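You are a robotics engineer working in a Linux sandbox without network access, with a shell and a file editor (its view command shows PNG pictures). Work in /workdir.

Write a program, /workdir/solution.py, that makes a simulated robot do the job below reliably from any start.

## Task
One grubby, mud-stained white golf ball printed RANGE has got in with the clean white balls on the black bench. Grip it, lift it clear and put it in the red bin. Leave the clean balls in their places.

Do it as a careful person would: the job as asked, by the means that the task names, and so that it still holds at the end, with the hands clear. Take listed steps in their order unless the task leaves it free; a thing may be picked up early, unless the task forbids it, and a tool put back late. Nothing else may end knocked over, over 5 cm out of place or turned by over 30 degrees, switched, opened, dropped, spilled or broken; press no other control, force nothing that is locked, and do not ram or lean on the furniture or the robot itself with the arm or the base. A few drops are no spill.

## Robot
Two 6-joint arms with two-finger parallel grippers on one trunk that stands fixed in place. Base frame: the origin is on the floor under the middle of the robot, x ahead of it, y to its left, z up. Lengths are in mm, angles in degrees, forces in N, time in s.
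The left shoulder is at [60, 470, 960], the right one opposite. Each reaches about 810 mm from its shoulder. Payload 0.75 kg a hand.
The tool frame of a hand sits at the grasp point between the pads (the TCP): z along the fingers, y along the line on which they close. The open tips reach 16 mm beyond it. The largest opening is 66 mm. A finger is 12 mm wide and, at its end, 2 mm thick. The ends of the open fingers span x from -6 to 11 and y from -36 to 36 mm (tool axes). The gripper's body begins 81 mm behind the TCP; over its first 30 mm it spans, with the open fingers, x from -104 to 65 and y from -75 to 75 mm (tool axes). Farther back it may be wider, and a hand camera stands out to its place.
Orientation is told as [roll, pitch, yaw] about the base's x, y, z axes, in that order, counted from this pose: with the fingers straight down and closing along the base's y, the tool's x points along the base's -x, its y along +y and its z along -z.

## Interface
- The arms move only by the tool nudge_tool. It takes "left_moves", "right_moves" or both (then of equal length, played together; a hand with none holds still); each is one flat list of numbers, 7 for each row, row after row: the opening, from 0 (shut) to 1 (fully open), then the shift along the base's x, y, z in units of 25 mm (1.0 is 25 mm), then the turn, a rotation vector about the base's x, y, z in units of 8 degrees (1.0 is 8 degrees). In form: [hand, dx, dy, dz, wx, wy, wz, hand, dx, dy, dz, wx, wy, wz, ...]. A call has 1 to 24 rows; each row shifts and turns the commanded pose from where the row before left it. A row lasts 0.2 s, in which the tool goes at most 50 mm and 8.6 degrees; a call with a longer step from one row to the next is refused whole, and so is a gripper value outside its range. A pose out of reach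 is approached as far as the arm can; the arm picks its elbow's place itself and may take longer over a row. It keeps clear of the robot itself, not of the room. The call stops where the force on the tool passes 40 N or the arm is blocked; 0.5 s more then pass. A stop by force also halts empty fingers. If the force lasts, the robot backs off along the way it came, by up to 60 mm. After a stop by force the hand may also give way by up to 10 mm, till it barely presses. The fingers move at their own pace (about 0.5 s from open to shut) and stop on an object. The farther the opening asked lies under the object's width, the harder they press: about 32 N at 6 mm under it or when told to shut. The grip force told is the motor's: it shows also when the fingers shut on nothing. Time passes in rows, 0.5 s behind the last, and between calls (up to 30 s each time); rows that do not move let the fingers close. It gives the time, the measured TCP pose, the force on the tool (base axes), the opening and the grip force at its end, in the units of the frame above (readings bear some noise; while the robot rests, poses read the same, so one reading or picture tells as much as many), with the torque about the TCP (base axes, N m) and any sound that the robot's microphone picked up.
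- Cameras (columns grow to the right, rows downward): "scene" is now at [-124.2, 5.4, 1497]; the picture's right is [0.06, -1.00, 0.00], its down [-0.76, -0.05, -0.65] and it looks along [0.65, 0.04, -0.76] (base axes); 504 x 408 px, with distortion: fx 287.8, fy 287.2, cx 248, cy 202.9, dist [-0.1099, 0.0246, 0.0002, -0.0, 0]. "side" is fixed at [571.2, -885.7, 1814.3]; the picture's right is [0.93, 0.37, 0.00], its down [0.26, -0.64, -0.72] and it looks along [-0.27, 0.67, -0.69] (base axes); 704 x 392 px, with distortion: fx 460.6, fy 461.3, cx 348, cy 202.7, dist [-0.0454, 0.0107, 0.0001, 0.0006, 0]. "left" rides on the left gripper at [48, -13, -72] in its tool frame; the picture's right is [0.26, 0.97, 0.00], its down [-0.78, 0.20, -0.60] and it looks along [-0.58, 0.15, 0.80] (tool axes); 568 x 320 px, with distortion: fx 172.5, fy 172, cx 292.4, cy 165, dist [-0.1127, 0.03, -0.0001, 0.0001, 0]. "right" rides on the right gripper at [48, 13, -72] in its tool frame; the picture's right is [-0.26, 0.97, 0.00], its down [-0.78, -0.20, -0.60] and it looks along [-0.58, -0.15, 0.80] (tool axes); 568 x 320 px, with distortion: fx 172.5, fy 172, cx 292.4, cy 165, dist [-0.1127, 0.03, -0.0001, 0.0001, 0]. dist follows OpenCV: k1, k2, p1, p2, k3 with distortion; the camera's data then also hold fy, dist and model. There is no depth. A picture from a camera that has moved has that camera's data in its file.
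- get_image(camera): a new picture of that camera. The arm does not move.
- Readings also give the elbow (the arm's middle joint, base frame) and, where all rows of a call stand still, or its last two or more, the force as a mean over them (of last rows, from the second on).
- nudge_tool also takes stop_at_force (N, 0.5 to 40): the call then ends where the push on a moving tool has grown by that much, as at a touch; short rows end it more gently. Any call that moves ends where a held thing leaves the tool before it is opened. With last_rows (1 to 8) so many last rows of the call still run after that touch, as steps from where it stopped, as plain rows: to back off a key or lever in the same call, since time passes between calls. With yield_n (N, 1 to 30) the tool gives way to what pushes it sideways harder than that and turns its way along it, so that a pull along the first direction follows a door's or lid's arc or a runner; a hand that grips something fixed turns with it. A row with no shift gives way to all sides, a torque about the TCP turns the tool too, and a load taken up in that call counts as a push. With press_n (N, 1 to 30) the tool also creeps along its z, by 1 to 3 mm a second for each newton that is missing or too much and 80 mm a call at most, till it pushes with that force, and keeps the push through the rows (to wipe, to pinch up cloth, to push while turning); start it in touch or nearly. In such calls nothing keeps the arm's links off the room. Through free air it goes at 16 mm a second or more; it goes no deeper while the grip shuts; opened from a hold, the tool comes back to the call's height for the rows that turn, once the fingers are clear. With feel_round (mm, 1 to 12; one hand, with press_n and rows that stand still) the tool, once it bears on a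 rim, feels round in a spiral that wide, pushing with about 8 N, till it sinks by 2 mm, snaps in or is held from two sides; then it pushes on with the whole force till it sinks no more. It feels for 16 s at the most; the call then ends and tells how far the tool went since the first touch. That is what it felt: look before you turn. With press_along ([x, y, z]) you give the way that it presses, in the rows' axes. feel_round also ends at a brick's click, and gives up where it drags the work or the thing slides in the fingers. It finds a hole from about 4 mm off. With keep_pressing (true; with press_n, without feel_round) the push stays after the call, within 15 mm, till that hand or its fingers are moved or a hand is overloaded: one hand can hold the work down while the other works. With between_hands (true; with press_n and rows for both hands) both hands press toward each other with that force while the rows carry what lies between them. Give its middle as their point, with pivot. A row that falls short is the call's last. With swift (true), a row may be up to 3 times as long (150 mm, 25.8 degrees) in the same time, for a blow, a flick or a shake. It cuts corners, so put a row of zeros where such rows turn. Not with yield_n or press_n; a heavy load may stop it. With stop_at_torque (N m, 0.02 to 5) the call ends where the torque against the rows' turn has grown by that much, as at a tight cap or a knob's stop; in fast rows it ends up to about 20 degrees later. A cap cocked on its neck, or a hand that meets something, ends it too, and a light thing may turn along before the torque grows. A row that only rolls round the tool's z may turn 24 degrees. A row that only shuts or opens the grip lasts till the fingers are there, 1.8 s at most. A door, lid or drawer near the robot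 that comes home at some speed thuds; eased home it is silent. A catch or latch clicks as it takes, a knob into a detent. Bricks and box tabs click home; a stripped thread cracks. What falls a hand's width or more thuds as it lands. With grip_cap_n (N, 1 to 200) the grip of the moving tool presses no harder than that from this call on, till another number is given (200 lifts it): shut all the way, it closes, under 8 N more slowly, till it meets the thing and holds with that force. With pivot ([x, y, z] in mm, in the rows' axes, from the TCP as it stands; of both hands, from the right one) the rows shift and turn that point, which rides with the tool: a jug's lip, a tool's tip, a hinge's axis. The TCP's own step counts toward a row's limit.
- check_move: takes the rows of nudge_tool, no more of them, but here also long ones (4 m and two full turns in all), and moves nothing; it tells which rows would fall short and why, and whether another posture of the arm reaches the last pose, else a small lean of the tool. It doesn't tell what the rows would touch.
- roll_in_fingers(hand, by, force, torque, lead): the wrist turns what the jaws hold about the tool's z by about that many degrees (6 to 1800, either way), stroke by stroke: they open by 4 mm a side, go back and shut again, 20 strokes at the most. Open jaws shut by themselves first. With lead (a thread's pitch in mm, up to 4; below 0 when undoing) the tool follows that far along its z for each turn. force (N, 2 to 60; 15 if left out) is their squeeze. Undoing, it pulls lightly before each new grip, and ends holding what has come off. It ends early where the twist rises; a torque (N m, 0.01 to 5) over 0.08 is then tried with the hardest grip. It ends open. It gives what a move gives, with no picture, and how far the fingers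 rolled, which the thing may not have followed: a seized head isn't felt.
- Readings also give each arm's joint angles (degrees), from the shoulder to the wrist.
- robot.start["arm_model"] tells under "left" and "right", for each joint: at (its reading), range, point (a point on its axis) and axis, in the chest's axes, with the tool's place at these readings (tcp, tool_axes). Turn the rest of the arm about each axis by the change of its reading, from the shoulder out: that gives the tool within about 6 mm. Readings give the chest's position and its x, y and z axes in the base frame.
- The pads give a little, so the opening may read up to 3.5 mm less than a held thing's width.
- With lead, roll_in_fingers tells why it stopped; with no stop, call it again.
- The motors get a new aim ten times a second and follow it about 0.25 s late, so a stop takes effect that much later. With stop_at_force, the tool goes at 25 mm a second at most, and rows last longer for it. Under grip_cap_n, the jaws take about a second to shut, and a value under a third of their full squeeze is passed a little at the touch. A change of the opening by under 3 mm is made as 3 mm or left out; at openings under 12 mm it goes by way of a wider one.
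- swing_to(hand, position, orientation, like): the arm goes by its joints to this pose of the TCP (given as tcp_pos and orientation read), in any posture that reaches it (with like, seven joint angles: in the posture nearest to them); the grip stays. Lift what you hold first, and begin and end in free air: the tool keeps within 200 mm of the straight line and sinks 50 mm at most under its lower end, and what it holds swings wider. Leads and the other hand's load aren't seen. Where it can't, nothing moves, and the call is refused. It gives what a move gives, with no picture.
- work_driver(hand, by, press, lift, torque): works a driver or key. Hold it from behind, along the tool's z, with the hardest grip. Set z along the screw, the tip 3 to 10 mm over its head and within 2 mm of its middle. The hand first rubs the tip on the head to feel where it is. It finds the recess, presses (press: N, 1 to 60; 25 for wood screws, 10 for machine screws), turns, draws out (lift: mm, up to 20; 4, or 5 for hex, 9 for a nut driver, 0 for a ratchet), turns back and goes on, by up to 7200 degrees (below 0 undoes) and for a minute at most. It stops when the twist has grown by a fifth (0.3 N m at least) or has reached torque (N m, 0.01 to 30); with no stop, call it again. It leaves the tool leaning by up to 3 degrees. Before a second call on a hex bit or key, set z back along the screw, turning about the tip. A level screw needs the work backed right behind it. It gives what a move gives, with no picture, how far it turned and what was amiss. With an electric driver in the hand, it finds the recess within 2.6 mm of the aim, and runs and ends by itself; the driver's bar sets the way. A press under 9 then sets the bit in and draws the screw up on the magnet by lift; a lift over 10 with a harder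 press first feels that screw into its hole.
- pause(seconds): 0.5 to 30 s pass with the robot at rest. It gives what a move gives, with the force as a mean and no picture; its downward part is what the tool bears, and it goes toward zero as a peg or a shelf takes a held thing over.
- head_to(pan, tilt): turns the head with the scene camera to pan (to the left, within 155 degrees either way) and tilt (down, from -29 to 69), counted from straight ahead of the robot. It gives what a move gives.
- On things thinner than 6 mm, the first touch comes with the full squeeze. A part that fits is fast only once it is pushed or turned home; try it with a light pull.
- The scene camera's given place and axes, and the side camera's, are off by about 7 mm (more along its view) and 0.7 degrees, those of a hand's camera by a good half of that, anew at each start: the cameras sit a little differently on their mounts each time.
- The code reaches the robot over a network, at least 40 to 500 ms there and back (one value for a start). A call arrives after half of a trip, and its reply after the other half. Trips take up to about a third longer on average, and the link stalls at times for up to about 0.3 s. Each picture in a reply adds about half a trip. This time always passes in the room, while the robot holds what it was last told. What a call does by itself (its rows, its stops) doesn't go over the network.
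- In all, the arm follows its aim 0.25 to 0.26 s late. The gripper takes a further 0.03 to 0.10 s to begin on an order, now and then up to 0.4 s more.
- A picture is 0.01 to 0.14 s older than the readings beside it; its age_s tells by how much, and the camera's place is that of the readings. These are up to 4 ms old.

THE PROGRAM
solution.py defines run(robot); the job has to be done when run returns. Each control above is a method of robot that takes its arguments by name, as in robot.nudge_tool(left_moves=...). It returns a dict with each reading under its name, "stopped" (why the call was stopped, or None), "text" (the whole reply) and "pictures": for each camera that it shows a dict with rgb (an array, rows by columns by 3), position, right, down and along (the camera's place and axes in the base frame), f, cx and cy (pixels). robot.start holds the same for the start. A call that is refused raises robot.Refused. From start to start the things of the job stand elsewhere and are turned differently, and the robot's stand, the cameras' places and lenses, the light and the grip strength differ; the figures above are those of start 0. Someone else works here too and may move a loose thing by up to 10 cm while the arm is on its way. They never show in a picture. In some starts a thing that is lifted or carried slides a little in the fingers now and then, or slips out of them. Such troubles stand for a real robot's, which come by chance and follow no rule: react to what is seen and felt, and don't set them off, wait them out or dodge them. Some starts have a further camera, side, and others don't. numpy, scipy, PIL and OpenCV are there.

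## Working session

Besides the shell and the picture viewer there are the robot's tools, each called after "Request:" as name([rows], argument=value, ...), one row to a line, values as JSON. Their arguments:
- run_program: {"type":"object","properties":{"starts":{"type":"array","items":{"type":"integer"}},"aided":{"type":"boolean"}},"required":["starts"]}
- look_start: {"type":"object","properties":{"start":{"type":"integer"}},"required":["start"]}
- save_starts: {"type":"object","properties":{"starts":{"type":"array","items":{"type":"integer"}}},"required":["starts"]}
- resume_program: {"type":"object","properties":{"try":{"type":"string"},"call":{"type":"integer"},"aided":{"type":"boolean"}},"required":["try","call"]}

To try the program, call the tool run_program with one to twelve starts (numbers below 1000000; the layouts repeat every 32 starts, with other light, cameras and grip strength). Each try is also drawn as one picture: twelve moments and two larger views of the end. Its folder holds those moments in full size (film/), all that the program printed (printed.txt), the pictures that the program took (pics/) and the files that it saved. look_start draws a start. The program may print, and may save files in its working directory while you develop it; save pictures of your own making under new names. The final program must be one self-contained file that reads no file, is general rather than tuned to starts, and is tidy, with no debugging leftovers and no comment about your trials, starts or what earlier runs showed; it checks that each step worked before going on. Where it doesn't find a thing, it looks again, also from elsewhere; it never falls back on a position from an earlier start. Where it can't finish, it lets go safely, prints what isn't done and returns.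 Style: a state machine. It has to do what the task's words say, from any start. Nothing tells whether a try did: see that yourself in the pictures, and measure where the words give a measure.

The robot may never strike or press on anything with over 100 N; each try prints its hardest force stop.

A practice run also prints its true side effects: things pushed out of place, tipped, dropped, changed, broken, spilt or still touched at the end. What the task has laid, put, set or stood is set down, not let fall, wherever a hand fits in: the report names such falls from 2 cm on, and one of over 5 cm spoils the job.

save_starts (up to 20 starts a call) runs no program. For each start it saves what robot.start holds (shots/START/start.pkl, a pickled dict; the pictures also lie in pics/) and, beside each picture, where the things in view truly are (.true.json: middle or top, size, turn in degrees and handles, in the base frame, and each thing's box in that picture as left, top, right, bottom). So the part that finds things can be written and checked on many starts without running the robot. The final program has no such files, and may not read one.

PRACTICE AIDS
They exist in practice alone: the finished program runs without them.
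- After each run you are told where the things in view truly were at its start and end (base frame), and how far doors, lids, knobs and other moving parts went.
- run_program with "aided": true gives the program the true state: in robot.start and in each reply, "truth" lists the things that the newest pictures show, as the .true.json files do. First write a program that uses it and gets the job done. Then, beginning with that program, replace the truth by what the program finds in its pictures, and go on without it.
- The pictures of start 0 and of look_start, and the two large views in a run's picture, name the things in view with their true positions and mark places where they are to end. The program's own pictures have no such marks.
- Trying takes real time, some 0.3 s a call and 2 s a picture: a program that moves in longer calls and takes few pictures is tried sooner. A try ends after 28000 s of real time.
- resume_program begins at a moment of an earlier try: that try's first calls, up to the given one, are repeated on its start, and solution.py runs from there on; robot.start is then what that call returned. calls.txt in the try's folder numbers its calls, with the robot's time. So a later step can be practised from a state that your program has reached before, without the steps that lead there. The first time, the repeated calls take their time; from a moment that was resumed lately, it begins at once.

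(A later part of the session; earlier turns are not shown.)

View /tmp/zscene.png

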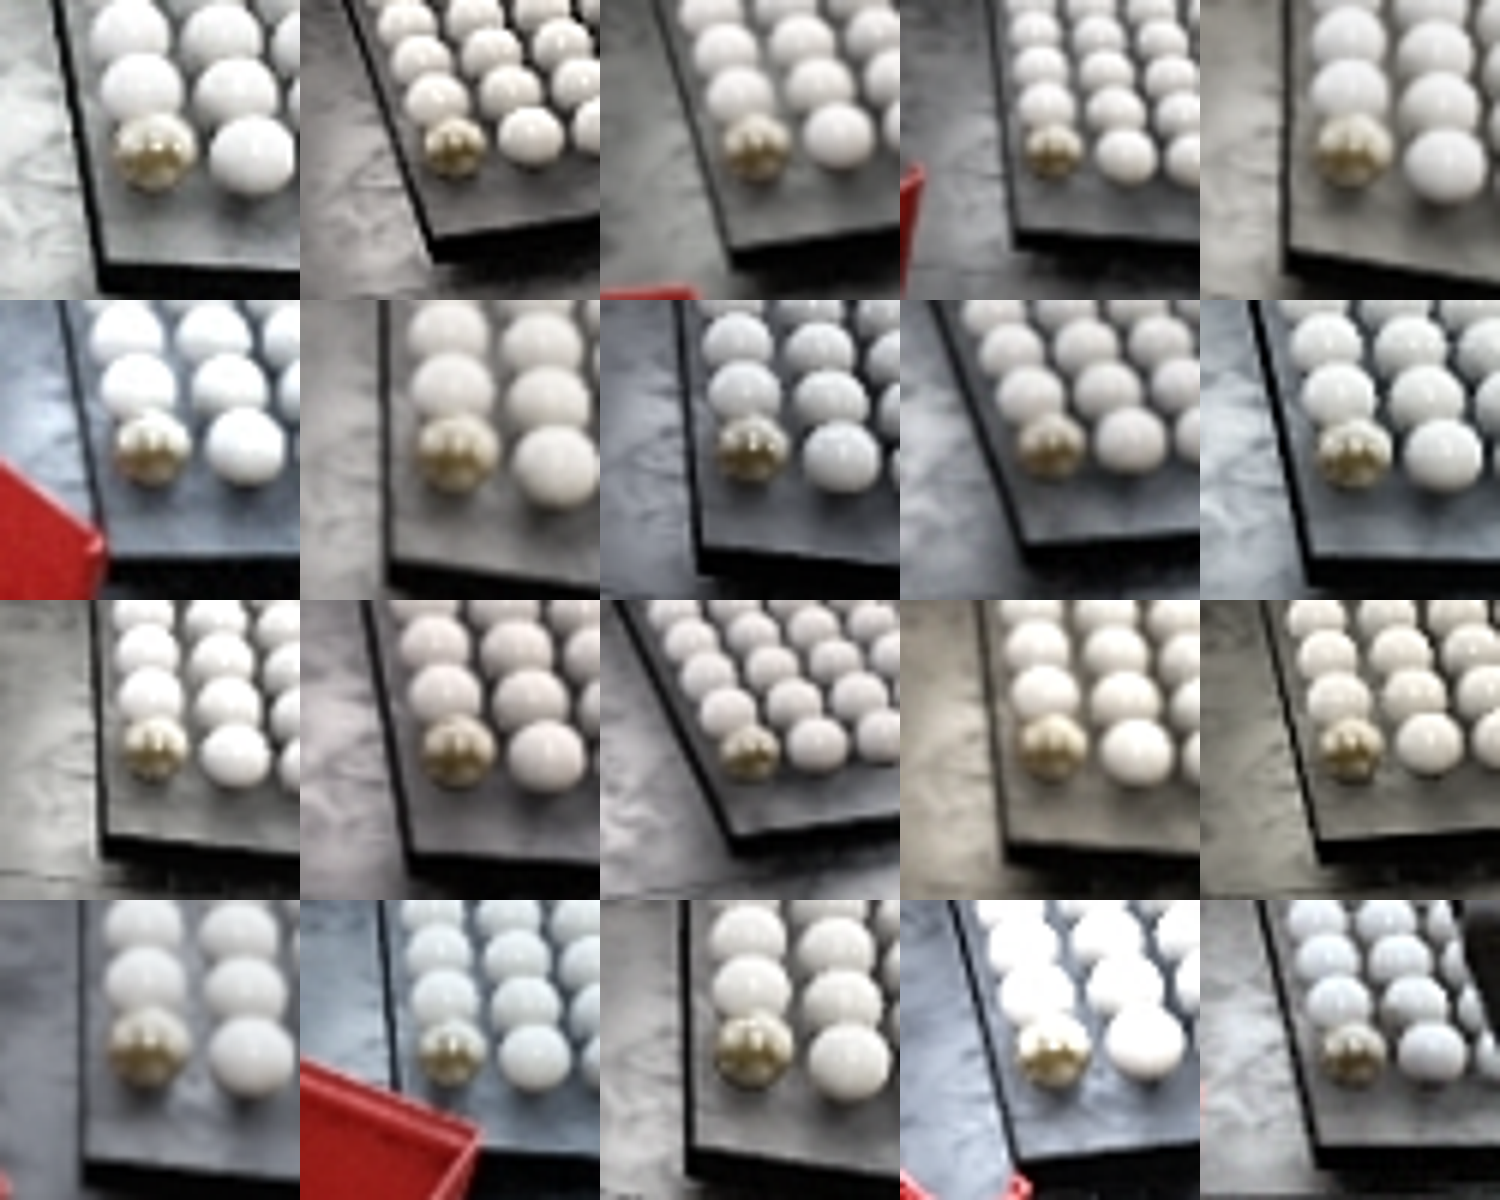

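View /tmp/zside.png

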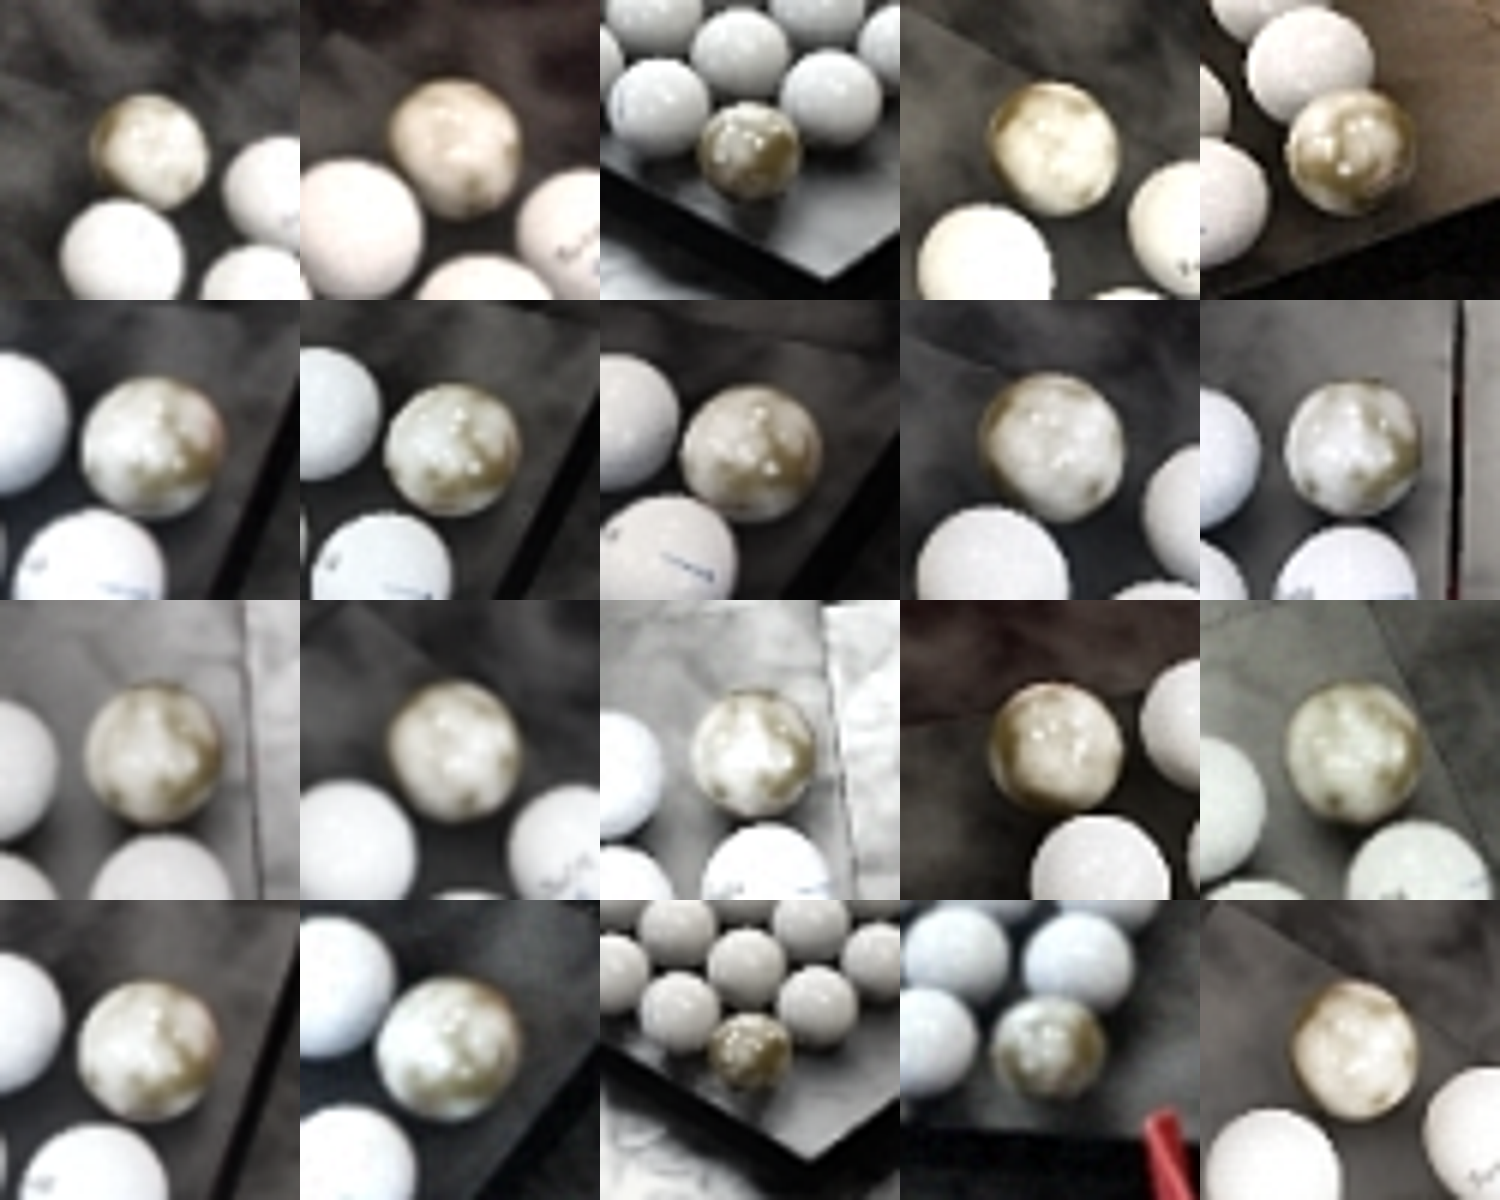

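```bash
mkdir -p /workdir/dev; cd /workdir; cat > dev/lib0.py <<'E'
import numpy as np, pickle, time
from scipy.spatial.transform import Rotation as Rot
DOWN=np.diag([-1.,1.,-1.])
def ori2R(o): return Rot.from_euler('xyz',o,degrees=True).as_matrix()@DOWN
def R2ori(R): return Rot.from_matrix(R@DOWN).as_euler('xyz',degrees=True)
def lean(az,tilt,roll):
    return Rot.from_euler('ZYZ',[az,-tilt,roll],degrees=True).as_matrix()@DOWN
LOG=[]
class B:
    def __init__(s,robot):
        s.r=robot; s.last=robot.start; s.open={'left':1,'right':1}
        s.cmd={h:s.pose(h) for h in ('left','right')}
        LOG.append(('start',robot.start))
    def pose(s,h): return np.array(s.last[h+'_tcp_pos']),ori2R(s.last[h+'_orientation'])
    def move(s,h,p,R=None,op=None,step=30,tag='',**kw):
        p0,R0=s.cmd[h]
        if R is None: R=R0
        if op is not None: s.open[h]=op
        d=np.array(p)-p0; w=Rot.from_matrix(R@R0.T).as_rotvec(degrees=True)
        n=int(max(1,np.ceil(np.linalg.norm(d)/step),np.ceil(np.linalg.norm(w)/8)))
        row=[s.open[h],*(d/n/25),*(w/n/8)]
        row=[float(x) for x in row]
        while n>0:
            k=min(n,24); n-=k
            s.last=s.r.nudge_tool(**{h+'_moves':row*k},**kw)
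            if s.last['stopped']: break
        s.cmd[h]=(np.array(p,float),R)
        q,Q=s.pose(h)
        print(tag,h,'t',s.last['t'],'cmd',np.round(p,1),'err',np.round(q-p,1),np.round(Rot.from_matrix(Q@R.T).as_rotvec(degrees=True),1),'F',s.last[h+'_contact_force'],'w',s.last[h+'_width'],'q',s.last[h+'_joint angles'],s.last['stopped'],list(s.last.get('pictures',{})))
        LOG.append((tag,s.last))
    def pic(s,c,tag=''):
        r=s.r.get_image(camera=c); LOG.append((tag+':'+c,r)); return r
def save(): pickle.dump(LOG,open('log.pkl','wb'))
E
cat dev/lib0.py > solution.py; cat >> solution.py <<'E'
def run(robot):
    b=B(robot)
    try:
        r=b.pic('scene'); print(r.keys()); print(r['text'])
        b.move('right',[350,-300,1200],lean(30,30,0)); print(b.last['text'])
        b.move('right',[350,-300,1200])
        b.move('right',[350,-300,1200])
        ball=np.array([611,-208,945.])
        R=lean(25,40,0)
        for d in (200,120,70):
            b.move('right',ball-R[:,2]*d,R,tag='ap%d'%d); b.pic('right','ap%d'%d)
        b.pic('side'); b.pic('scene')
        for k in range(4):
            b.move('right',b.cmd['right'][0]+[0,1.5,0],tag='sm')
        for k in range(4):
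            b.move('right',b.cmd['right'][0]+[0,0,1.5],tag='sm')
        b.move('right',ball-R[:,2]*200+[0,0,100],R)
        b.move('right',[230,30,1250],lean(90,90,0))
        b.move('left',[230,170,1250],lean(-90,55,0))
        r=robot.head_to(pan=0,tilt=35); print(r['text'])
        for roll in (0,45,90,135,170):
            b.move('right',[230,30,1250],lean(90,90,roll),tag='roll%d'%roll)
            b.pic('scene','roll%d'%roll); b.pic('left','roll%d'%roll)
        b.pic('side')
    finally: save()
E
```

```text
(no output)
```

Request:
run_program(starts=[0], aided=true)

```text
start 0: the program ran to its end; ended at 51 s after 40 calls; force stops 0; side effects: none; picture: runs/002_start0/film.png
truly, at the start (base frame, mm): golf ball middle [611.0, -208.0, 945.0], turned 92.0 degrees; reject bin middle [440.0, 81.0, 962.0], turned 44.0 degrees; golf ball middle [611.0, 487.0, 945.0], turned -124.0 degrees; golf ball middle [611.0, 436.0, 945.0], turned 41.0 degrees; golf ball middle [611.0, 539.0, 945.0], turned 48.0 degrees; golf ball middle [611.0, 385.0, 945.0], turned -161.0 degrees; golf ball middle [611.0, 590.0, 945.0], turned 90.0 degrees; golf ball middle [611.0, 333.0, 945.0], turned -79.0 degrees; golf ball middle [611.0, 642.0, 945.0], turned -77.0 degrees; golf ball middle [662.0, 487.0, 945.0], turned 46.0 degrees; golf ball middle [662.0, 436.0, 945.0], turned 142.0 degrees; golf ball middle [662.0, 539.0, 945.0], turned -170.0 degrees; golf ball middle [662.0, 385.0, 945.0], turned 140.0 degrees; golf ball middle [611.0, 693.0, 945.0], turned -55.0 degrees; golf ball middle [662.0, 590.0, 945.0], turned -139.0 degrees; golf ball middle [662.0, 333.0, 945.0], turned -163.0 degrees
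truly, at the end (base frame, mm): golf ball middle [611.0, -208.0, 945.0], turned 92.0 degrees; reject bin middle [440.0, 81.0, 962.0], turned 44.0 degrees
7.4, -3.0, 35.5, 3.6] None []
sm right t 22.3 cmd [ 570.2 -221.  1001.6] err [-3.5 -0.1 -6.9] [-0.8  0.2 -0.3] F [-12.1, -6.5, -3.0] w 66.0 q [26.8, 17.8, 0.0, 87.4, -3.1, 35.5, 3.7] None []
sm right t 23.5 cmd [ 570.2 -221.  1003.1] err [-4.  -0.2 -8.7] [-0.9  0.5 -0.3] F [-12.1, -7.5, -5.0] w 66.0 q [26.8, 17.8, 0.0, 87.3, -3.1, 35.8, 3.7] None []
sm right t 24.7 cmd [ 570.2 -221.  1004.6] err [-4.1 -0.3 -9.8] [-0.9  0.5 -0.3] F [-10.9, -6.5, -4.1] w 66.0 q [26.8, 17.8, 0.0, 87.3, -3.1, 35.9, 3.6] None []
 right t 27.2 cmd [ 494.5 -262.3 1198.2] err [  3.9   5.5 -19. ] [-1.4  1.5 -0.2] F [0.3, 0.6, -8.2] w 66.0 q [26.6, 3.1, 0.0, 71.5, -1.8, 67.6, 1.7] None []
 right t 30.9 cmd [ 230   30 1250] err [ 1.2  1.4 -5.2] [-0.7  0.2 -1.1] F [-7.0, -11.3, -4.3] w 66.0 q [61.0, -2.7, 0.0, 95.7, 94.1, 27.9, -94.9] None []
 left t 34.5 cmd [ 230  170 1250] err [ 0.3  4.7 -4. ] [0.3 0.6 0.5] F [-6.7, 7.3, -11.2] w 66.0 q [37.8, -23.7, 0.0, 93.7, 42.1, 74.2, -49.7] None []
t: 36.1
left_tcp_pos: [230.3, 173.7, 1247.2]
left_orientation: [-1.0, -54.9, -88.8]
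left_contact_force: [-5.6, 8.0, -10.7]
left_ft_torque: [0.39, 0.15, -0.18]
left_width: 66.0
left_grasp_force: 0.1
left_joint angles: [38.0, -23.6, 0.0, 93.5, 42.1, 74.1, -49.7]
left_elbow: [8.0, 510.1, 1259.0]
right_tcp_pos: [230.1, 32.8, 1246.5]
right_orientation: [21.8, -89.6, 67.2]
right_contact_force: [-5.3, -8.2, -3.9]
right_ft_torque: [-0.02, 0.05, -0.22]
right_width: 66.0
right_grasp_force: 0.0
right_joint angles: [61.1, -2.5, 0.0, 95.3, 94.4, 28.0, -95.0]
right_elbow: [82.1, -429.0, 1262.0]
chest position: [0.1, -0.0, 960.1]
chest axes: [[1.0, 0.0, 0.0], [0.0, 1.0, 0.0], [0.0, 0.0, 1.0]]
head pan, tilt: [0.1, 35.0]
roll0 right t 37.2 cmd [ 230   30 1250] err [ 0.1  2.9 -3.3] [-0.3  0.1 -0.9] F [-3.1, -8.4, -3.3] w 66.0 q [61.1, -2.5, 0.0, 95.2, 94.4, 28.1, -95.0] None []
roll45 right t 40.8 cmd [ 230   30 1250] err [-2.   3.2 -3.1] [-0.1  0.1  0. ] F [-4.7, -6.7, -1.2] w 66.0 q [61.1, -2.4, 0.0, 95.2, 94.7, 29.0, -140.4] None []
roll90 right t 44.3 cmd [ 230   30 1250] err [-1.7  4.3 -4.2] [-0.9  8.   0.5] F [-7.4, -10.6, -6.7] w 66.0 q [60.8, -2.0, 0.0, 94.4, 92.4, 29.7, -175.3] None []
roll135 right t 46.7 cmd [ 230   30 1250] err [-1.6  4.4 -2.7] [-1.5 51.1 -0.1] F [-7.4, -10.6, -6.3] w 66.0 q [60.8, -1.9, 0.0, 93.8, 90.6, 29.7, -175.3] None []
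roll170 right t 49.2 cmd [ 230   30 1250] err [-1.2  4.5 -0.6] [-1.9 83.  -1. ] F [-7.1, -10.8, -6.4] w 66.0 q [60.8, -1.9, 0.0, 93.0, 88.1, 29.7, -175.9] None []
```

```bash
cd /workdir/runs/002_start0; ls . pics; cut -c1-400 printed.txt | head -80
```

```text
.:
calls.txt
film
film.png
log.pkl
pics
printed.txt
solution.py

pics:
000_left.json
000_left.png
000_right.json
000_right.png
000_scene.json
000_scene.png
000_side.json
000_side.png
001_scene.json
001_scene.png
007_right.json
007_right.png
010_right.json
010_right.png
012_right.json
012_right.png
013_side.json
013_side.png
014_scene.json
014_scene.png
031_scene.json
031_scene.png
032_left.json
032_left.png
034_scene.json
034_scene.png
035_left.json
035_left.png
037_scene.json
037_scene.png
038_left.json
038_left.png
040_scene.json
040_scene.png
041_left.json
041_left.png
043_scene.json
043_scene.png
044_left.json
044_left.png
045_side.json
045_side.png
dict_keys(['stopped', 'text', 'taken', 'truth', 'pictures'])
taken
 right t 4.3 cmd [ 350 -300 1200] err [-2.8 -0.6 -3.3] [-1.   0.3 -0.5] F [-6.8, -5.4, -9.5] w 66.0 q [31.4, -19.5, 0.0, 88.3, -1.5, 81.9, 1.5] None []
t: 4.3
left_tcp_pos: [299.9, 469.6, 1158.4]
left_orientation: [0.0, 0.4, 0.1]
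left_contact_force: [0.2, 0.0, -1.5]
left_ft_torque: [0.03, -0.27, 0.01]
left_width: 66.0
left_grasp_force: 0.1
left_joint angles: [0.1, -19.3, 0.0, 90.8, 0.0, 109.0, 0.1]
left_elbow: [17.1, 470.0, 1263.0]
right_tcp_pos: [347.2, -300.6, 1196.7]
right_orientation: [-0.8, -29.3, 29.9]
right_contact_force: [-6.8, -5.4, -9.5]
right_ft_torque: [-0.08, 0.36, 0.07]
right_width: 66.0
right_grasp_force: 0.0
right_joint angles: [31.4, -19.5, 0.0, 88.3, -1.5, 81.9, 1.5]
right_elbow: [23.0, -493.0, 1263.1]
right joints allow a turn about the tool's z of: [170.0, -170.0]
chest position: [0.1, -0.0, 960.1]
chest axes: [[1.0, 0.0, 0.0], [0.0, 1.0, 0.0], [0.0, 0.0, 1.0]]
head pan, tilt: [3.7, 49.3]
 right t 5.5 cmd [ 350 -300 1200] err [-2.4  0.6 -2.8] [-1.   0.1 -0.3] F [-6.2, -5.2, -8.8] w 66.0 q [31.7, -19.4, 0.0, 88.3, -1.7, 81.8, 1.6] None []
 right t 6.7 cmd [ 350 -300 1200] err [-2.3  0.7 -2.5] [-0.9  0.  -0.3] F [-6.1, -5.5, -5.9] w 66.0 q [31.7, -19.4, 0.0, 88.2, -1.7, 81.8, 1.6] None []
ap200 right t 9.0 cmd [ 494.5 -262.3 1098.2] err [-4.6  2.6  1.7] [-0.6 -0.1  0.1] F [-2.4, 0.6, 2.6] w 66.0 q [26.7, -1.6, 0.0, 93.2, -2.0, 48.7, 2.1] None []
ap120 right t 11.2 cmd [ 541.1 -240.6 1036.9] err [-5.9  0.8 -4. ] [-0.9  0.6 -0. ] F [-12.9, -6.8, -2.4] w 66.0 q [26.3, 9.4, 0.0, 91.8, -2.1, 39.8, 2.3] None []
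ap70 right t 13.2 cmd [ 570.2 -227.   998.6] err [-6.3  0.7 -4.5] [-0.9  0.7 -0. ] F [-14.3, -6.6, -1.4] w 66.0 q [26.3, 17.1, 0.0, 88.4, -2.2, 35.6, 2.4] None []
sm right t 16.4 cmd [ 570.2 -225.5  998.6] err [-4.5 -0.7 -5.1] [-0.8  0.5 -0.2] F [-12.8, -7.7, -1.1] w 66.0 q [26.2, 17.3, 0.0, 88.2, -2.3, 35.4, 2.6] None []
sm right t 17.6 cmd [ 570.2 -224.   998.6] err [-4.1 -1.2 -5.6] [-0.9  0.6 -0.3] F [-12.3, -7.2, -1.7] w 66.0 q [26.3, 17.5, 0.0, 88.0, -2.6, 35.4, 3.0] None []
sm right t 18.9 cmd [ 570.2 -222.5  998.6] err [-4.3 -1.5 -5.5] [-0.8  0.5 -0.3] F [-14.3, -7.2, -1.5] w 66.0 q [26.5, 17.6, 0.0, 87.9, -2.7, 35.4, 3.2] None []
sm right t 20.0 cmd [ 570.2 -221.   998.6] err [-4.8 -1.1 -6.4] [-0.9  0.5 -0.3] F [-13.5, -8.3, -2.1] w 66.0 q [26.7, 17.7, 0.0, 87.8, -3.0, 35.4, 3.6] None []
sm right t 21.2 cmd [ 570.2 -221.  1000.1] err [-3.5 -0.3 -5.4] [-0.8  0.2 -0.3] F [-14.1, -8.6, -3.1] w 66.0 q [26.8, 17.7, 0.0, 87.4, -3.0, 35.5, 3.6] None []
sm right t 22.3 cmd [ 570.2 -221.  1001.6] err [-3.5 -0.1 -6.9] [-0.8  0.2 -0.3] F [-12.1, -6.5, -3.0] w 66.0 q [26.8, 17.8, 0.0, 87.4, -3.1, 35.5, 3.7] None []
sm right t 23.5 cmd [ 570.2 -221.  1003.1] err [-4.  -0.2 -8.7] [-0.9  0.5 -0.3] F [-12.1, -7.5, -5.0] w 66.0 q [26.8, 17.8, 0.0, 87.3, -3.1, 35.8, 3.7] None []
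sm right t 24.7 cmd [ 570.2 -221.  1004.6] err [-4.1 -0.3 -9.8] [-0.9  0.5 -0.3] F [-10.9, -6.5, -4.1] w 66.0 q [26.8, 17.8, 0.0, 87.3, -3.1, 35.9, 3.6] None []
 right t 27.2 cmd [ 494.5 -262.3 1198.2] err [  3.9   5.5 -19. ] [-1.4  1.5 -0.2] F [0.3, 0.6, -8.2] w 66.0 q [26.6, 3.1, 0.0, 71.5, -1.8, 67.6, 1.7] None []
 right t 30.9 cmd [ 230   30 1250] err [ 1.2  1.4 -5.2] [-0.7  0.2 -1.1] F [-7.0, -11.3, -4.3] w 66.0 q [61.0, -2.7, 0.0, 95.7, 94.1, 27.9, -94.9] None []
 left t 34.5 cmd [ 230  170 1250] err [ 0.3  4.7 -4. ] [0.3 0.6 0.5] F [-6.7, 7.3, -11.2] w 66.0 q [37.8, -23.7, 0.0, 93.7, 42.1, 74.2, -49.7] None []
t: 36.1
left_tcp_pos: [230.3, 173.7, 1247.2]
left_orientation: [-1.0, -54.9, -88.8]
left_contact_force: [-5.6, 8.0, -10.7]
left_ft_torque: [0.39, 0.15, -0.18]
left_width: 66.0
left_grasp_force: 0.1
left_joint angles: [38.0, -23.6, 0.0, 93.5, 42.1, 74.1, -49.7]
left_elbow: [8.0, 510.1, 1259.0]
right_tcp_pos: [230.1, 32.8, 1246.5]
right_orientation: [21.8, -89.6, 67.2]
right_contact_force: [-5.3, -8.2, -3.9]
right_ft_torque: [-0.02, 0.05, -0.22]
right_width: 66.0
right_grasp_force: 0.0
right_joint angles: [61.1, -2.5, 0.0, 95.3, 94.4, 28.0, -95.0]
right_elbow: [82.1, -429.0, 1262.0]
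chest position: [0.1, -0.0, 960.1]
chest axes: [[1.0, 0.0, 0.0], [0.0, 1.0, 0.0], [0.0, 0.0, 1.0]]
head pan, tilt: [0.1, 35.0]
roll0 right t 37.2 cmd [ 230   30 1250] err [ 0.1  2.9 -3.3] [-0.3  0.1 -0.9] F [-3.1, -8.4, -3.3] w 66.0 q [61.1, -2.5, 0.0, 95.2, 94.4, 28.1, -95.0] None []
roll45 right t 40.8 cmd [ 230   30 1250] err [-2.   3.2 -3.1] [-0.1  0.1  0. ] F [-4.7, -6.7, -1.2] w 66.0 q [61.1, -2.4, 0.0, 95.2, 94.7, 29.0, -140.4] None []
roll90 right t 44.3 cmd [ 230   30 1250] err [-1.7  4.3 -4.2] [-0.9  8.   0.5] F [-7.4, -10.6, -6.7] w 66.0 q [60.8, -2.0, 0.0, 94.4, 92.4, 29.7, -175.3] None []
roll135 right t 46.7 cmd [ 230   30 1250] err [-1.6  4.4 -2.7] [-1.5 51.1 -0.1] F [-7.4, -10.6, -6.3] w 66.0 q [60.8, -1.9, 0.0, 93.8, 90.6, 29.7, -175.3] None []
roll170 right t 49.2 cmd [ 230   30 1250] err [-1.2  4.5 -0.6] [-1.9 83.  -1. ] F [-7.1, -10.8, -6.4] w 66.0 q [60.8, -1.9, 0.0, 93.0, 88.1, 29.7, -175.9] None []
```

View /workdir/runs/002_start0/film.png

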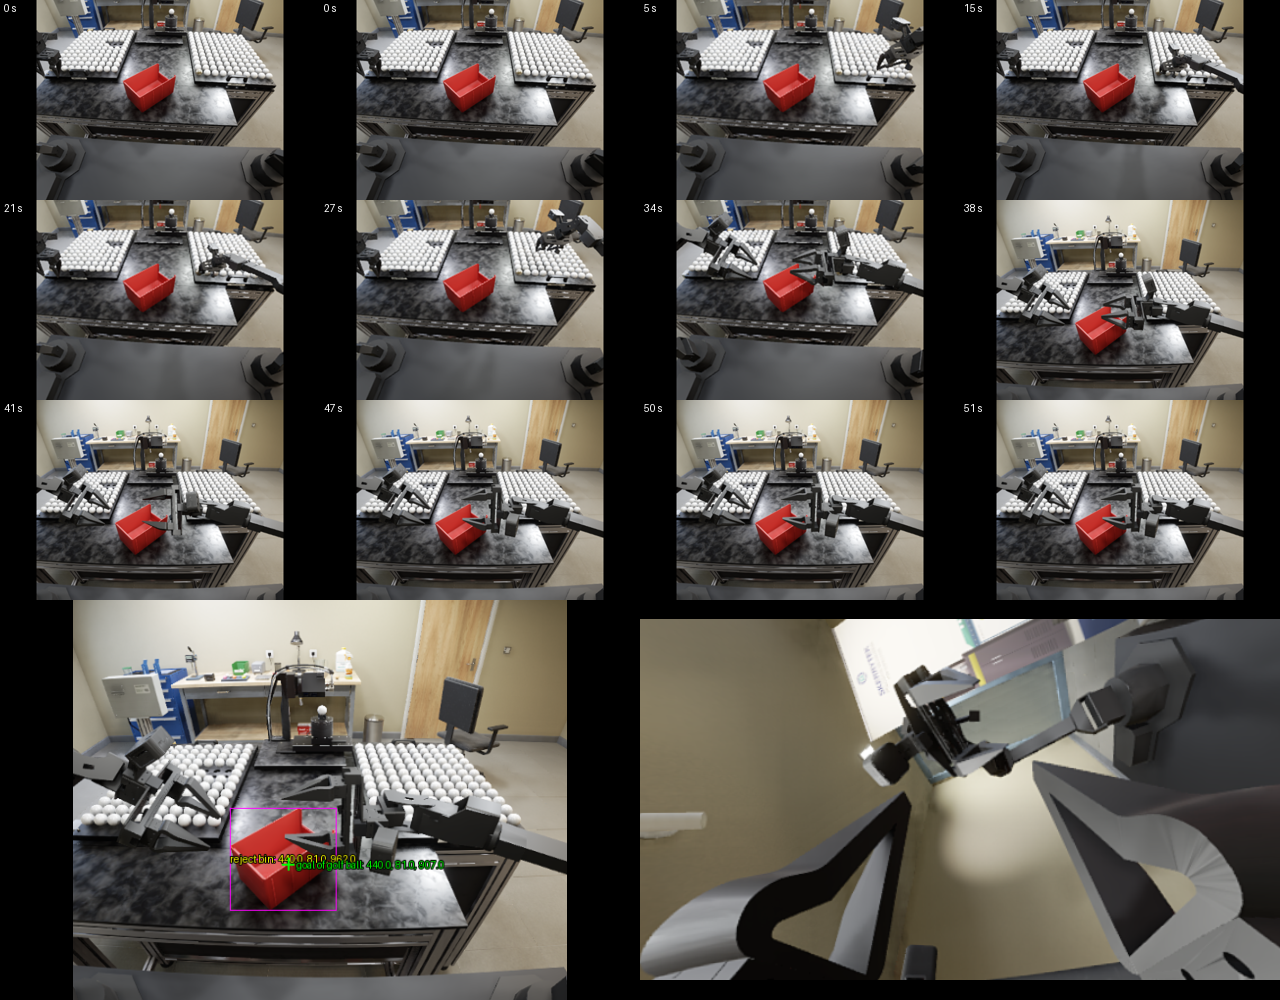

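```bash
cd /workdir; cat > dev/viz.py <<'E'
import numpy as np, cv2, pickle, sys
sys.path.insert(0,'/workdir/dev')
from lib0 import *
from PIL import Image
def proj(p,X):
    X=np.atleast_2d(X)-p['position']
    x,y,z=X@p['right'],X@p['down'],X@p['along']
    x=x/z;y=y/z;k1,k2,p1,p2,k3=p['dist'];r=x*x+y*y;s=1+k1*r+k2*r*r
    return np.stack([p['f']*(x*s+2*p1*x*y+p2*(r+2*x*x))+p['cx'],p['fy']*(y*s+p1*(r+2*y*y)+2*p2*x*y)+p['cy']],1)
def up(im,k,g=1): 
    im=(255*(im/255.)**g).astype(np.uint8)
    return cv2.resize(im,None,fx=k,fy=k,interpolation=cv2.INTER_CUBIC)
def dots(im,uv,k,c=(0,255,0),r=2):
    for u in np.atleast_2d(uv):
        if np.all(np.abs(u)<1e4): cv2.circle(im,tuple(int(round(x)) for x in (u+.5)*k-.5),r,c,-1)
def grid(ims,n):
    h=max(i.shape[0] for i in ims);w=max(i.shape[1] for i in ims)
    M=np.zeros((h*((len(ims)+n-1)//n),w*n,3),np.uint8)
    for j,i in enumerate(ims): M[j//n*h:j//n*h+i.shape[0],j%n*w:j%n*w+i.shape[1]]=i
    return M
def sv(im,f='/tmp/v.png'): Image.fromarray(im).save(f)
E
cat > /tmp/c.py <<'E'
import sys; sys.path.insert(0,'/workdir/dev')
from viz import *
L=pickle.load(open('runs/002_start0/log.pkl','rb'))
ims=[];ims2=[]
for tag,r in L:
    if 'right_tcp_pos' in r: last=r
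    if tag.endswith(':right'):
        p=r['pictures']['right']; im=up(p['rgb'],2,.7)
        X=[[611+51.3*i,-208-51.3*j,945] for i in range(4) for j in range(4)]
        dots(im,proj(p,X),2); dots(im,proj(p,last['right_tcp_pos']),2,(255,0,0)); ims.append(im)
        print(r['truth'] if not ims[1:] else '')
    if tag in('roll0:scene','roll45:scene','roll90:scene','roll170:scene'):
        p=r['pictures']['scene']; im=up(p['rgb'],5,.6)
        t=np.array(last['right_tcp_pos']);R=ori2R(last['right_orientation'])
        X=np.array([[x,y,z] for x in(-104,65) for y in (-75,75) for z in(-81,-111)]+[[0,33,16],[0,-33,16],[0,0,0],[48,13,-72]])
        dots(im,proj(p,X@R.T+t),5); ims2.append(im[170*5:310*5,220*5:380*5])
sv(grid(ims[1:],1)); sv(grid(ims2,2),'/tmp/w.png')
E
python3 /tmp/c.py | cut -c1-600
```

```text
[{'name': 'golf ball', 'centre': [611.0, -208.0, 945.0], 'size': [43.0, 43.0, 43.0], 'yaw': 92.0, 'tilt': 6, 'foot_top_z': [921.0, 969.0]}, {'name': 'reject bin', 'centre': [440.0, 81.0, 962.0], 'size': [150.0, 235.0, 125.0], 'yaw': 44.0, 'tilt': 0, 'foot_top_z': [900.0, 1025.0], 'handles': [[520.0, -1.0, 965.0]]}, {'name': 'golf ball', 'centre': [611.0, -259.0, 945.0], 'size': [43.0, 43.0, 43.0], 'yaw': -128.0, 'tilt': 63, 'foot_top_z': [911.0, 980.0]}, {'name': 'golf ball', 'centre': [611.0, -311.0, 945.0], 'size': [43.0, 43.0, 43.0], 'yaw': 146.0, 'tilt': 77, 'foot_top_z': [916.0, 975.0]}, 
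```

View /tmp/v.png

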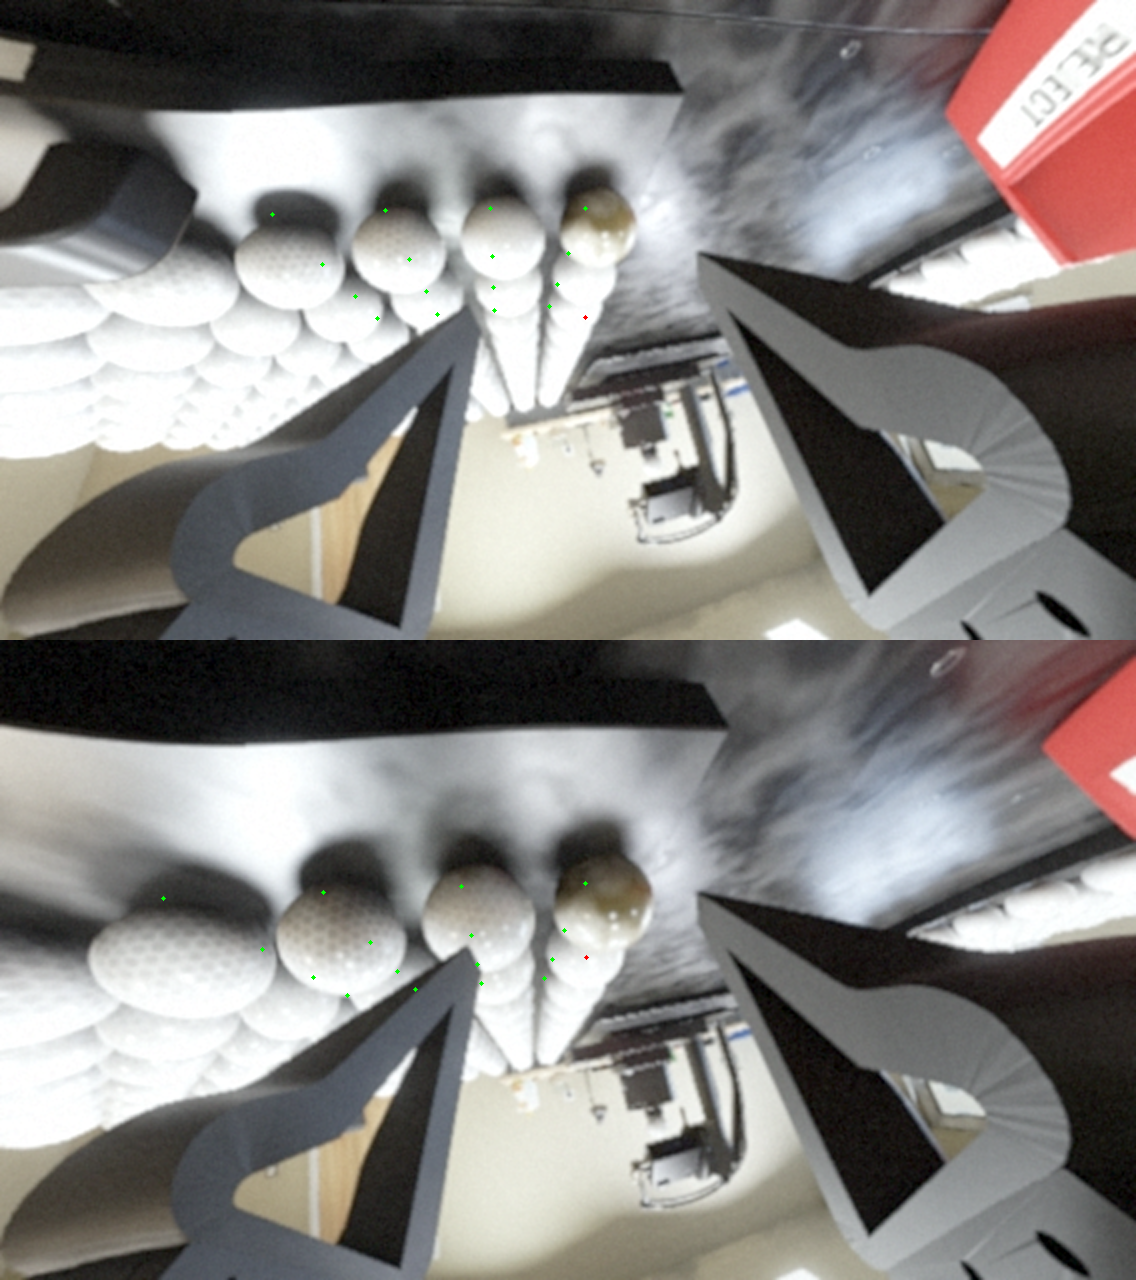

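View /tmp/w.png

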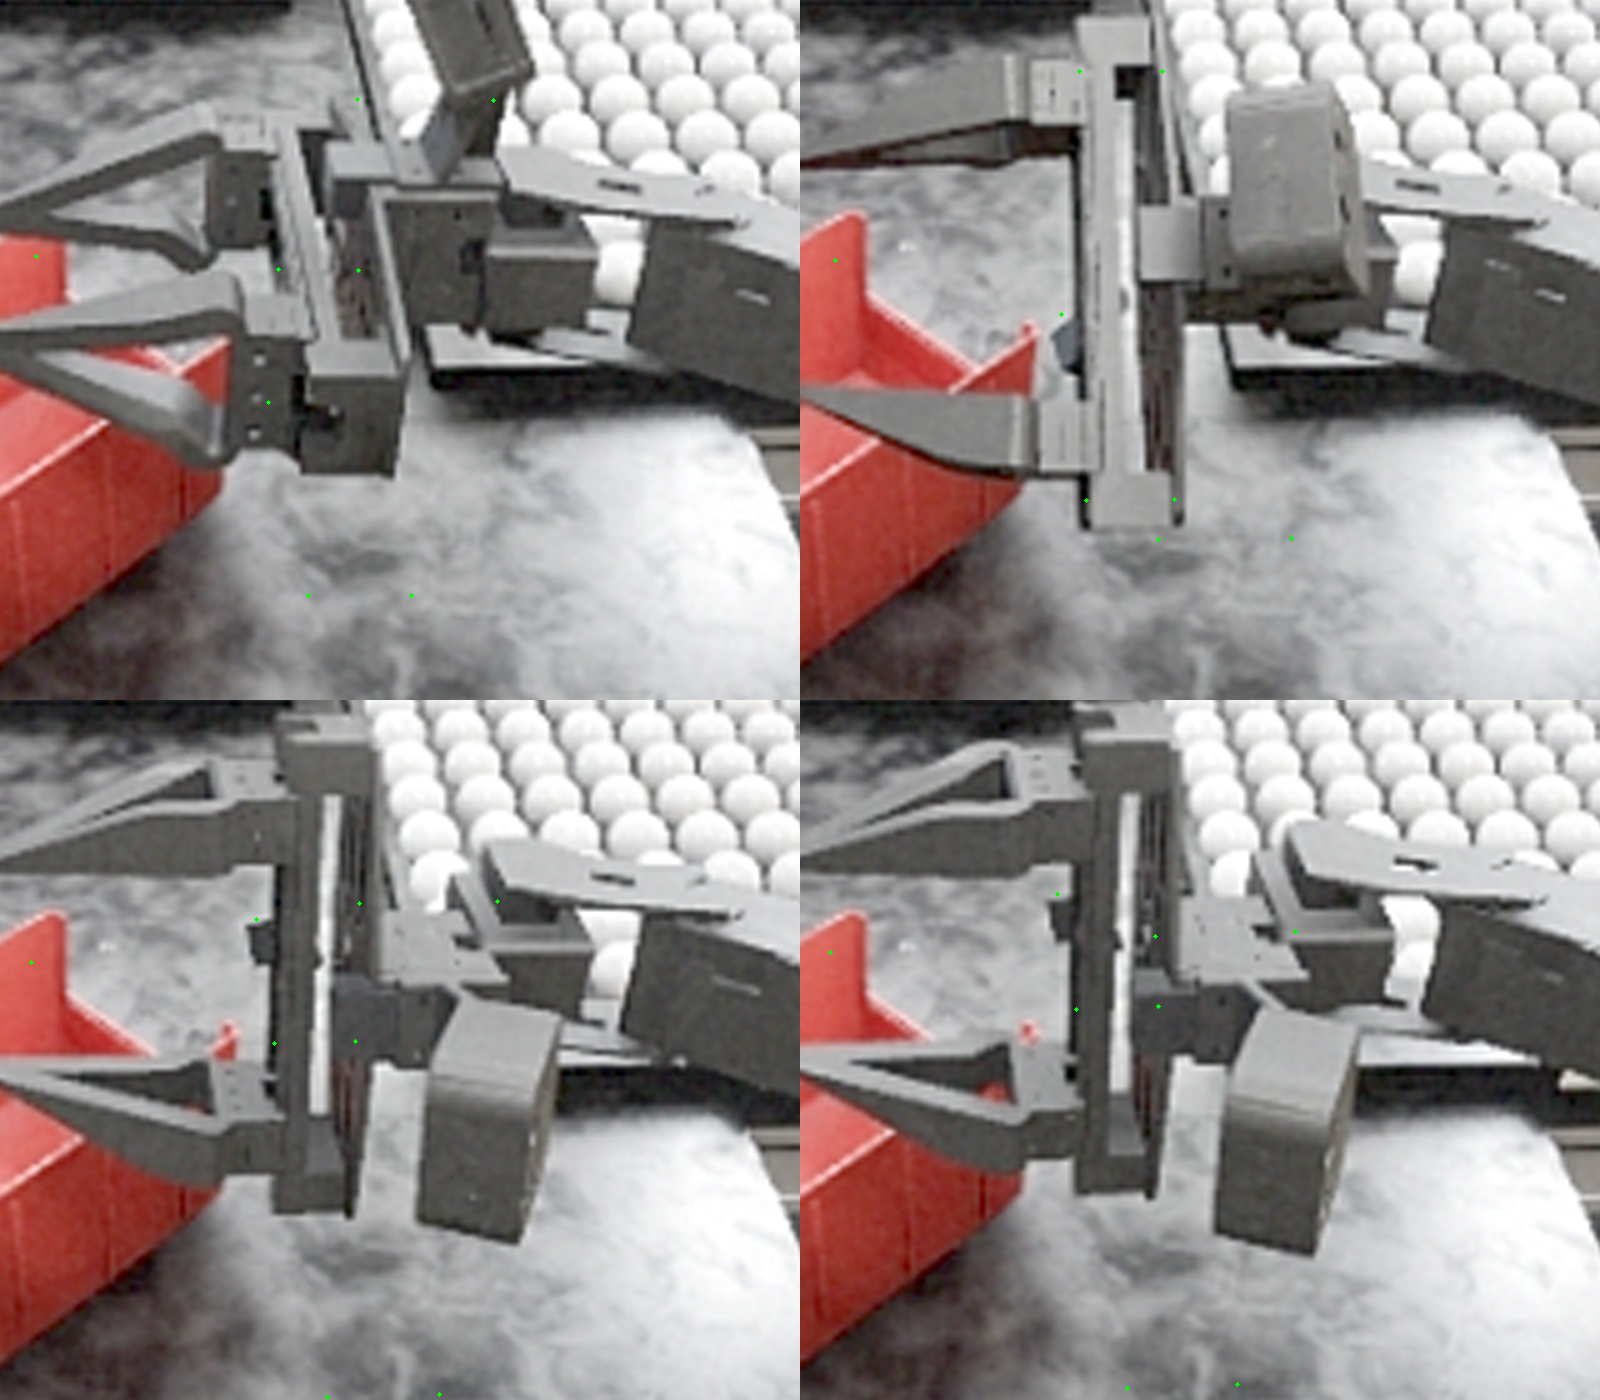

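```bash
cd /workdir; cat dev/lib0.py > solution.py; cat >> solution.py <<'E'
def run(robot):
    b=B(robot)
    try:
        first=abs(robot.start['head pan, tilt'][0]+11.3)<.2
        b.move('right',[330,-700,1250],lean(-40,30,0))
        b.move('left',[330,750,1300],lean(50,70,0))
        for op in (1,.8,.6,.4,.2,0):
            for h in ('left','right'):
                b.move(h,b.cmd[h][0],op=op); b.move(h,b.cmd[h][0],op=op); b.pic(h,'op%.1f'%op)
        if not first: return
        b.move('right',[350,-300,1300],lean(30,60,0),op=.65)
        b.move('right',[170,90,1400],lean(90,90,0))
        r=robot.head_to(pan=0,tilt=26)
        for roll in (-154,-109,-64,-19,26,71,):
            b.move('right',[170,90,1400],lean(90,90,roll-52),tag='roll%d'%roll)
            b.pic('scene','roll%d'%roll)
        b.move('right',[170,90,1400],lean(90,90,64),tag='roll116')
        b.pic('scene','roll116')
        b.move('right',[170,290,1300],lean(90,90,-40),tag='arm')
        r=robot.head_to(pan=-15,tilt=42); LOG.append(('h',r))
        b.pic('scene','arm')
    finally: save()
E
```

```text
(no output)
```

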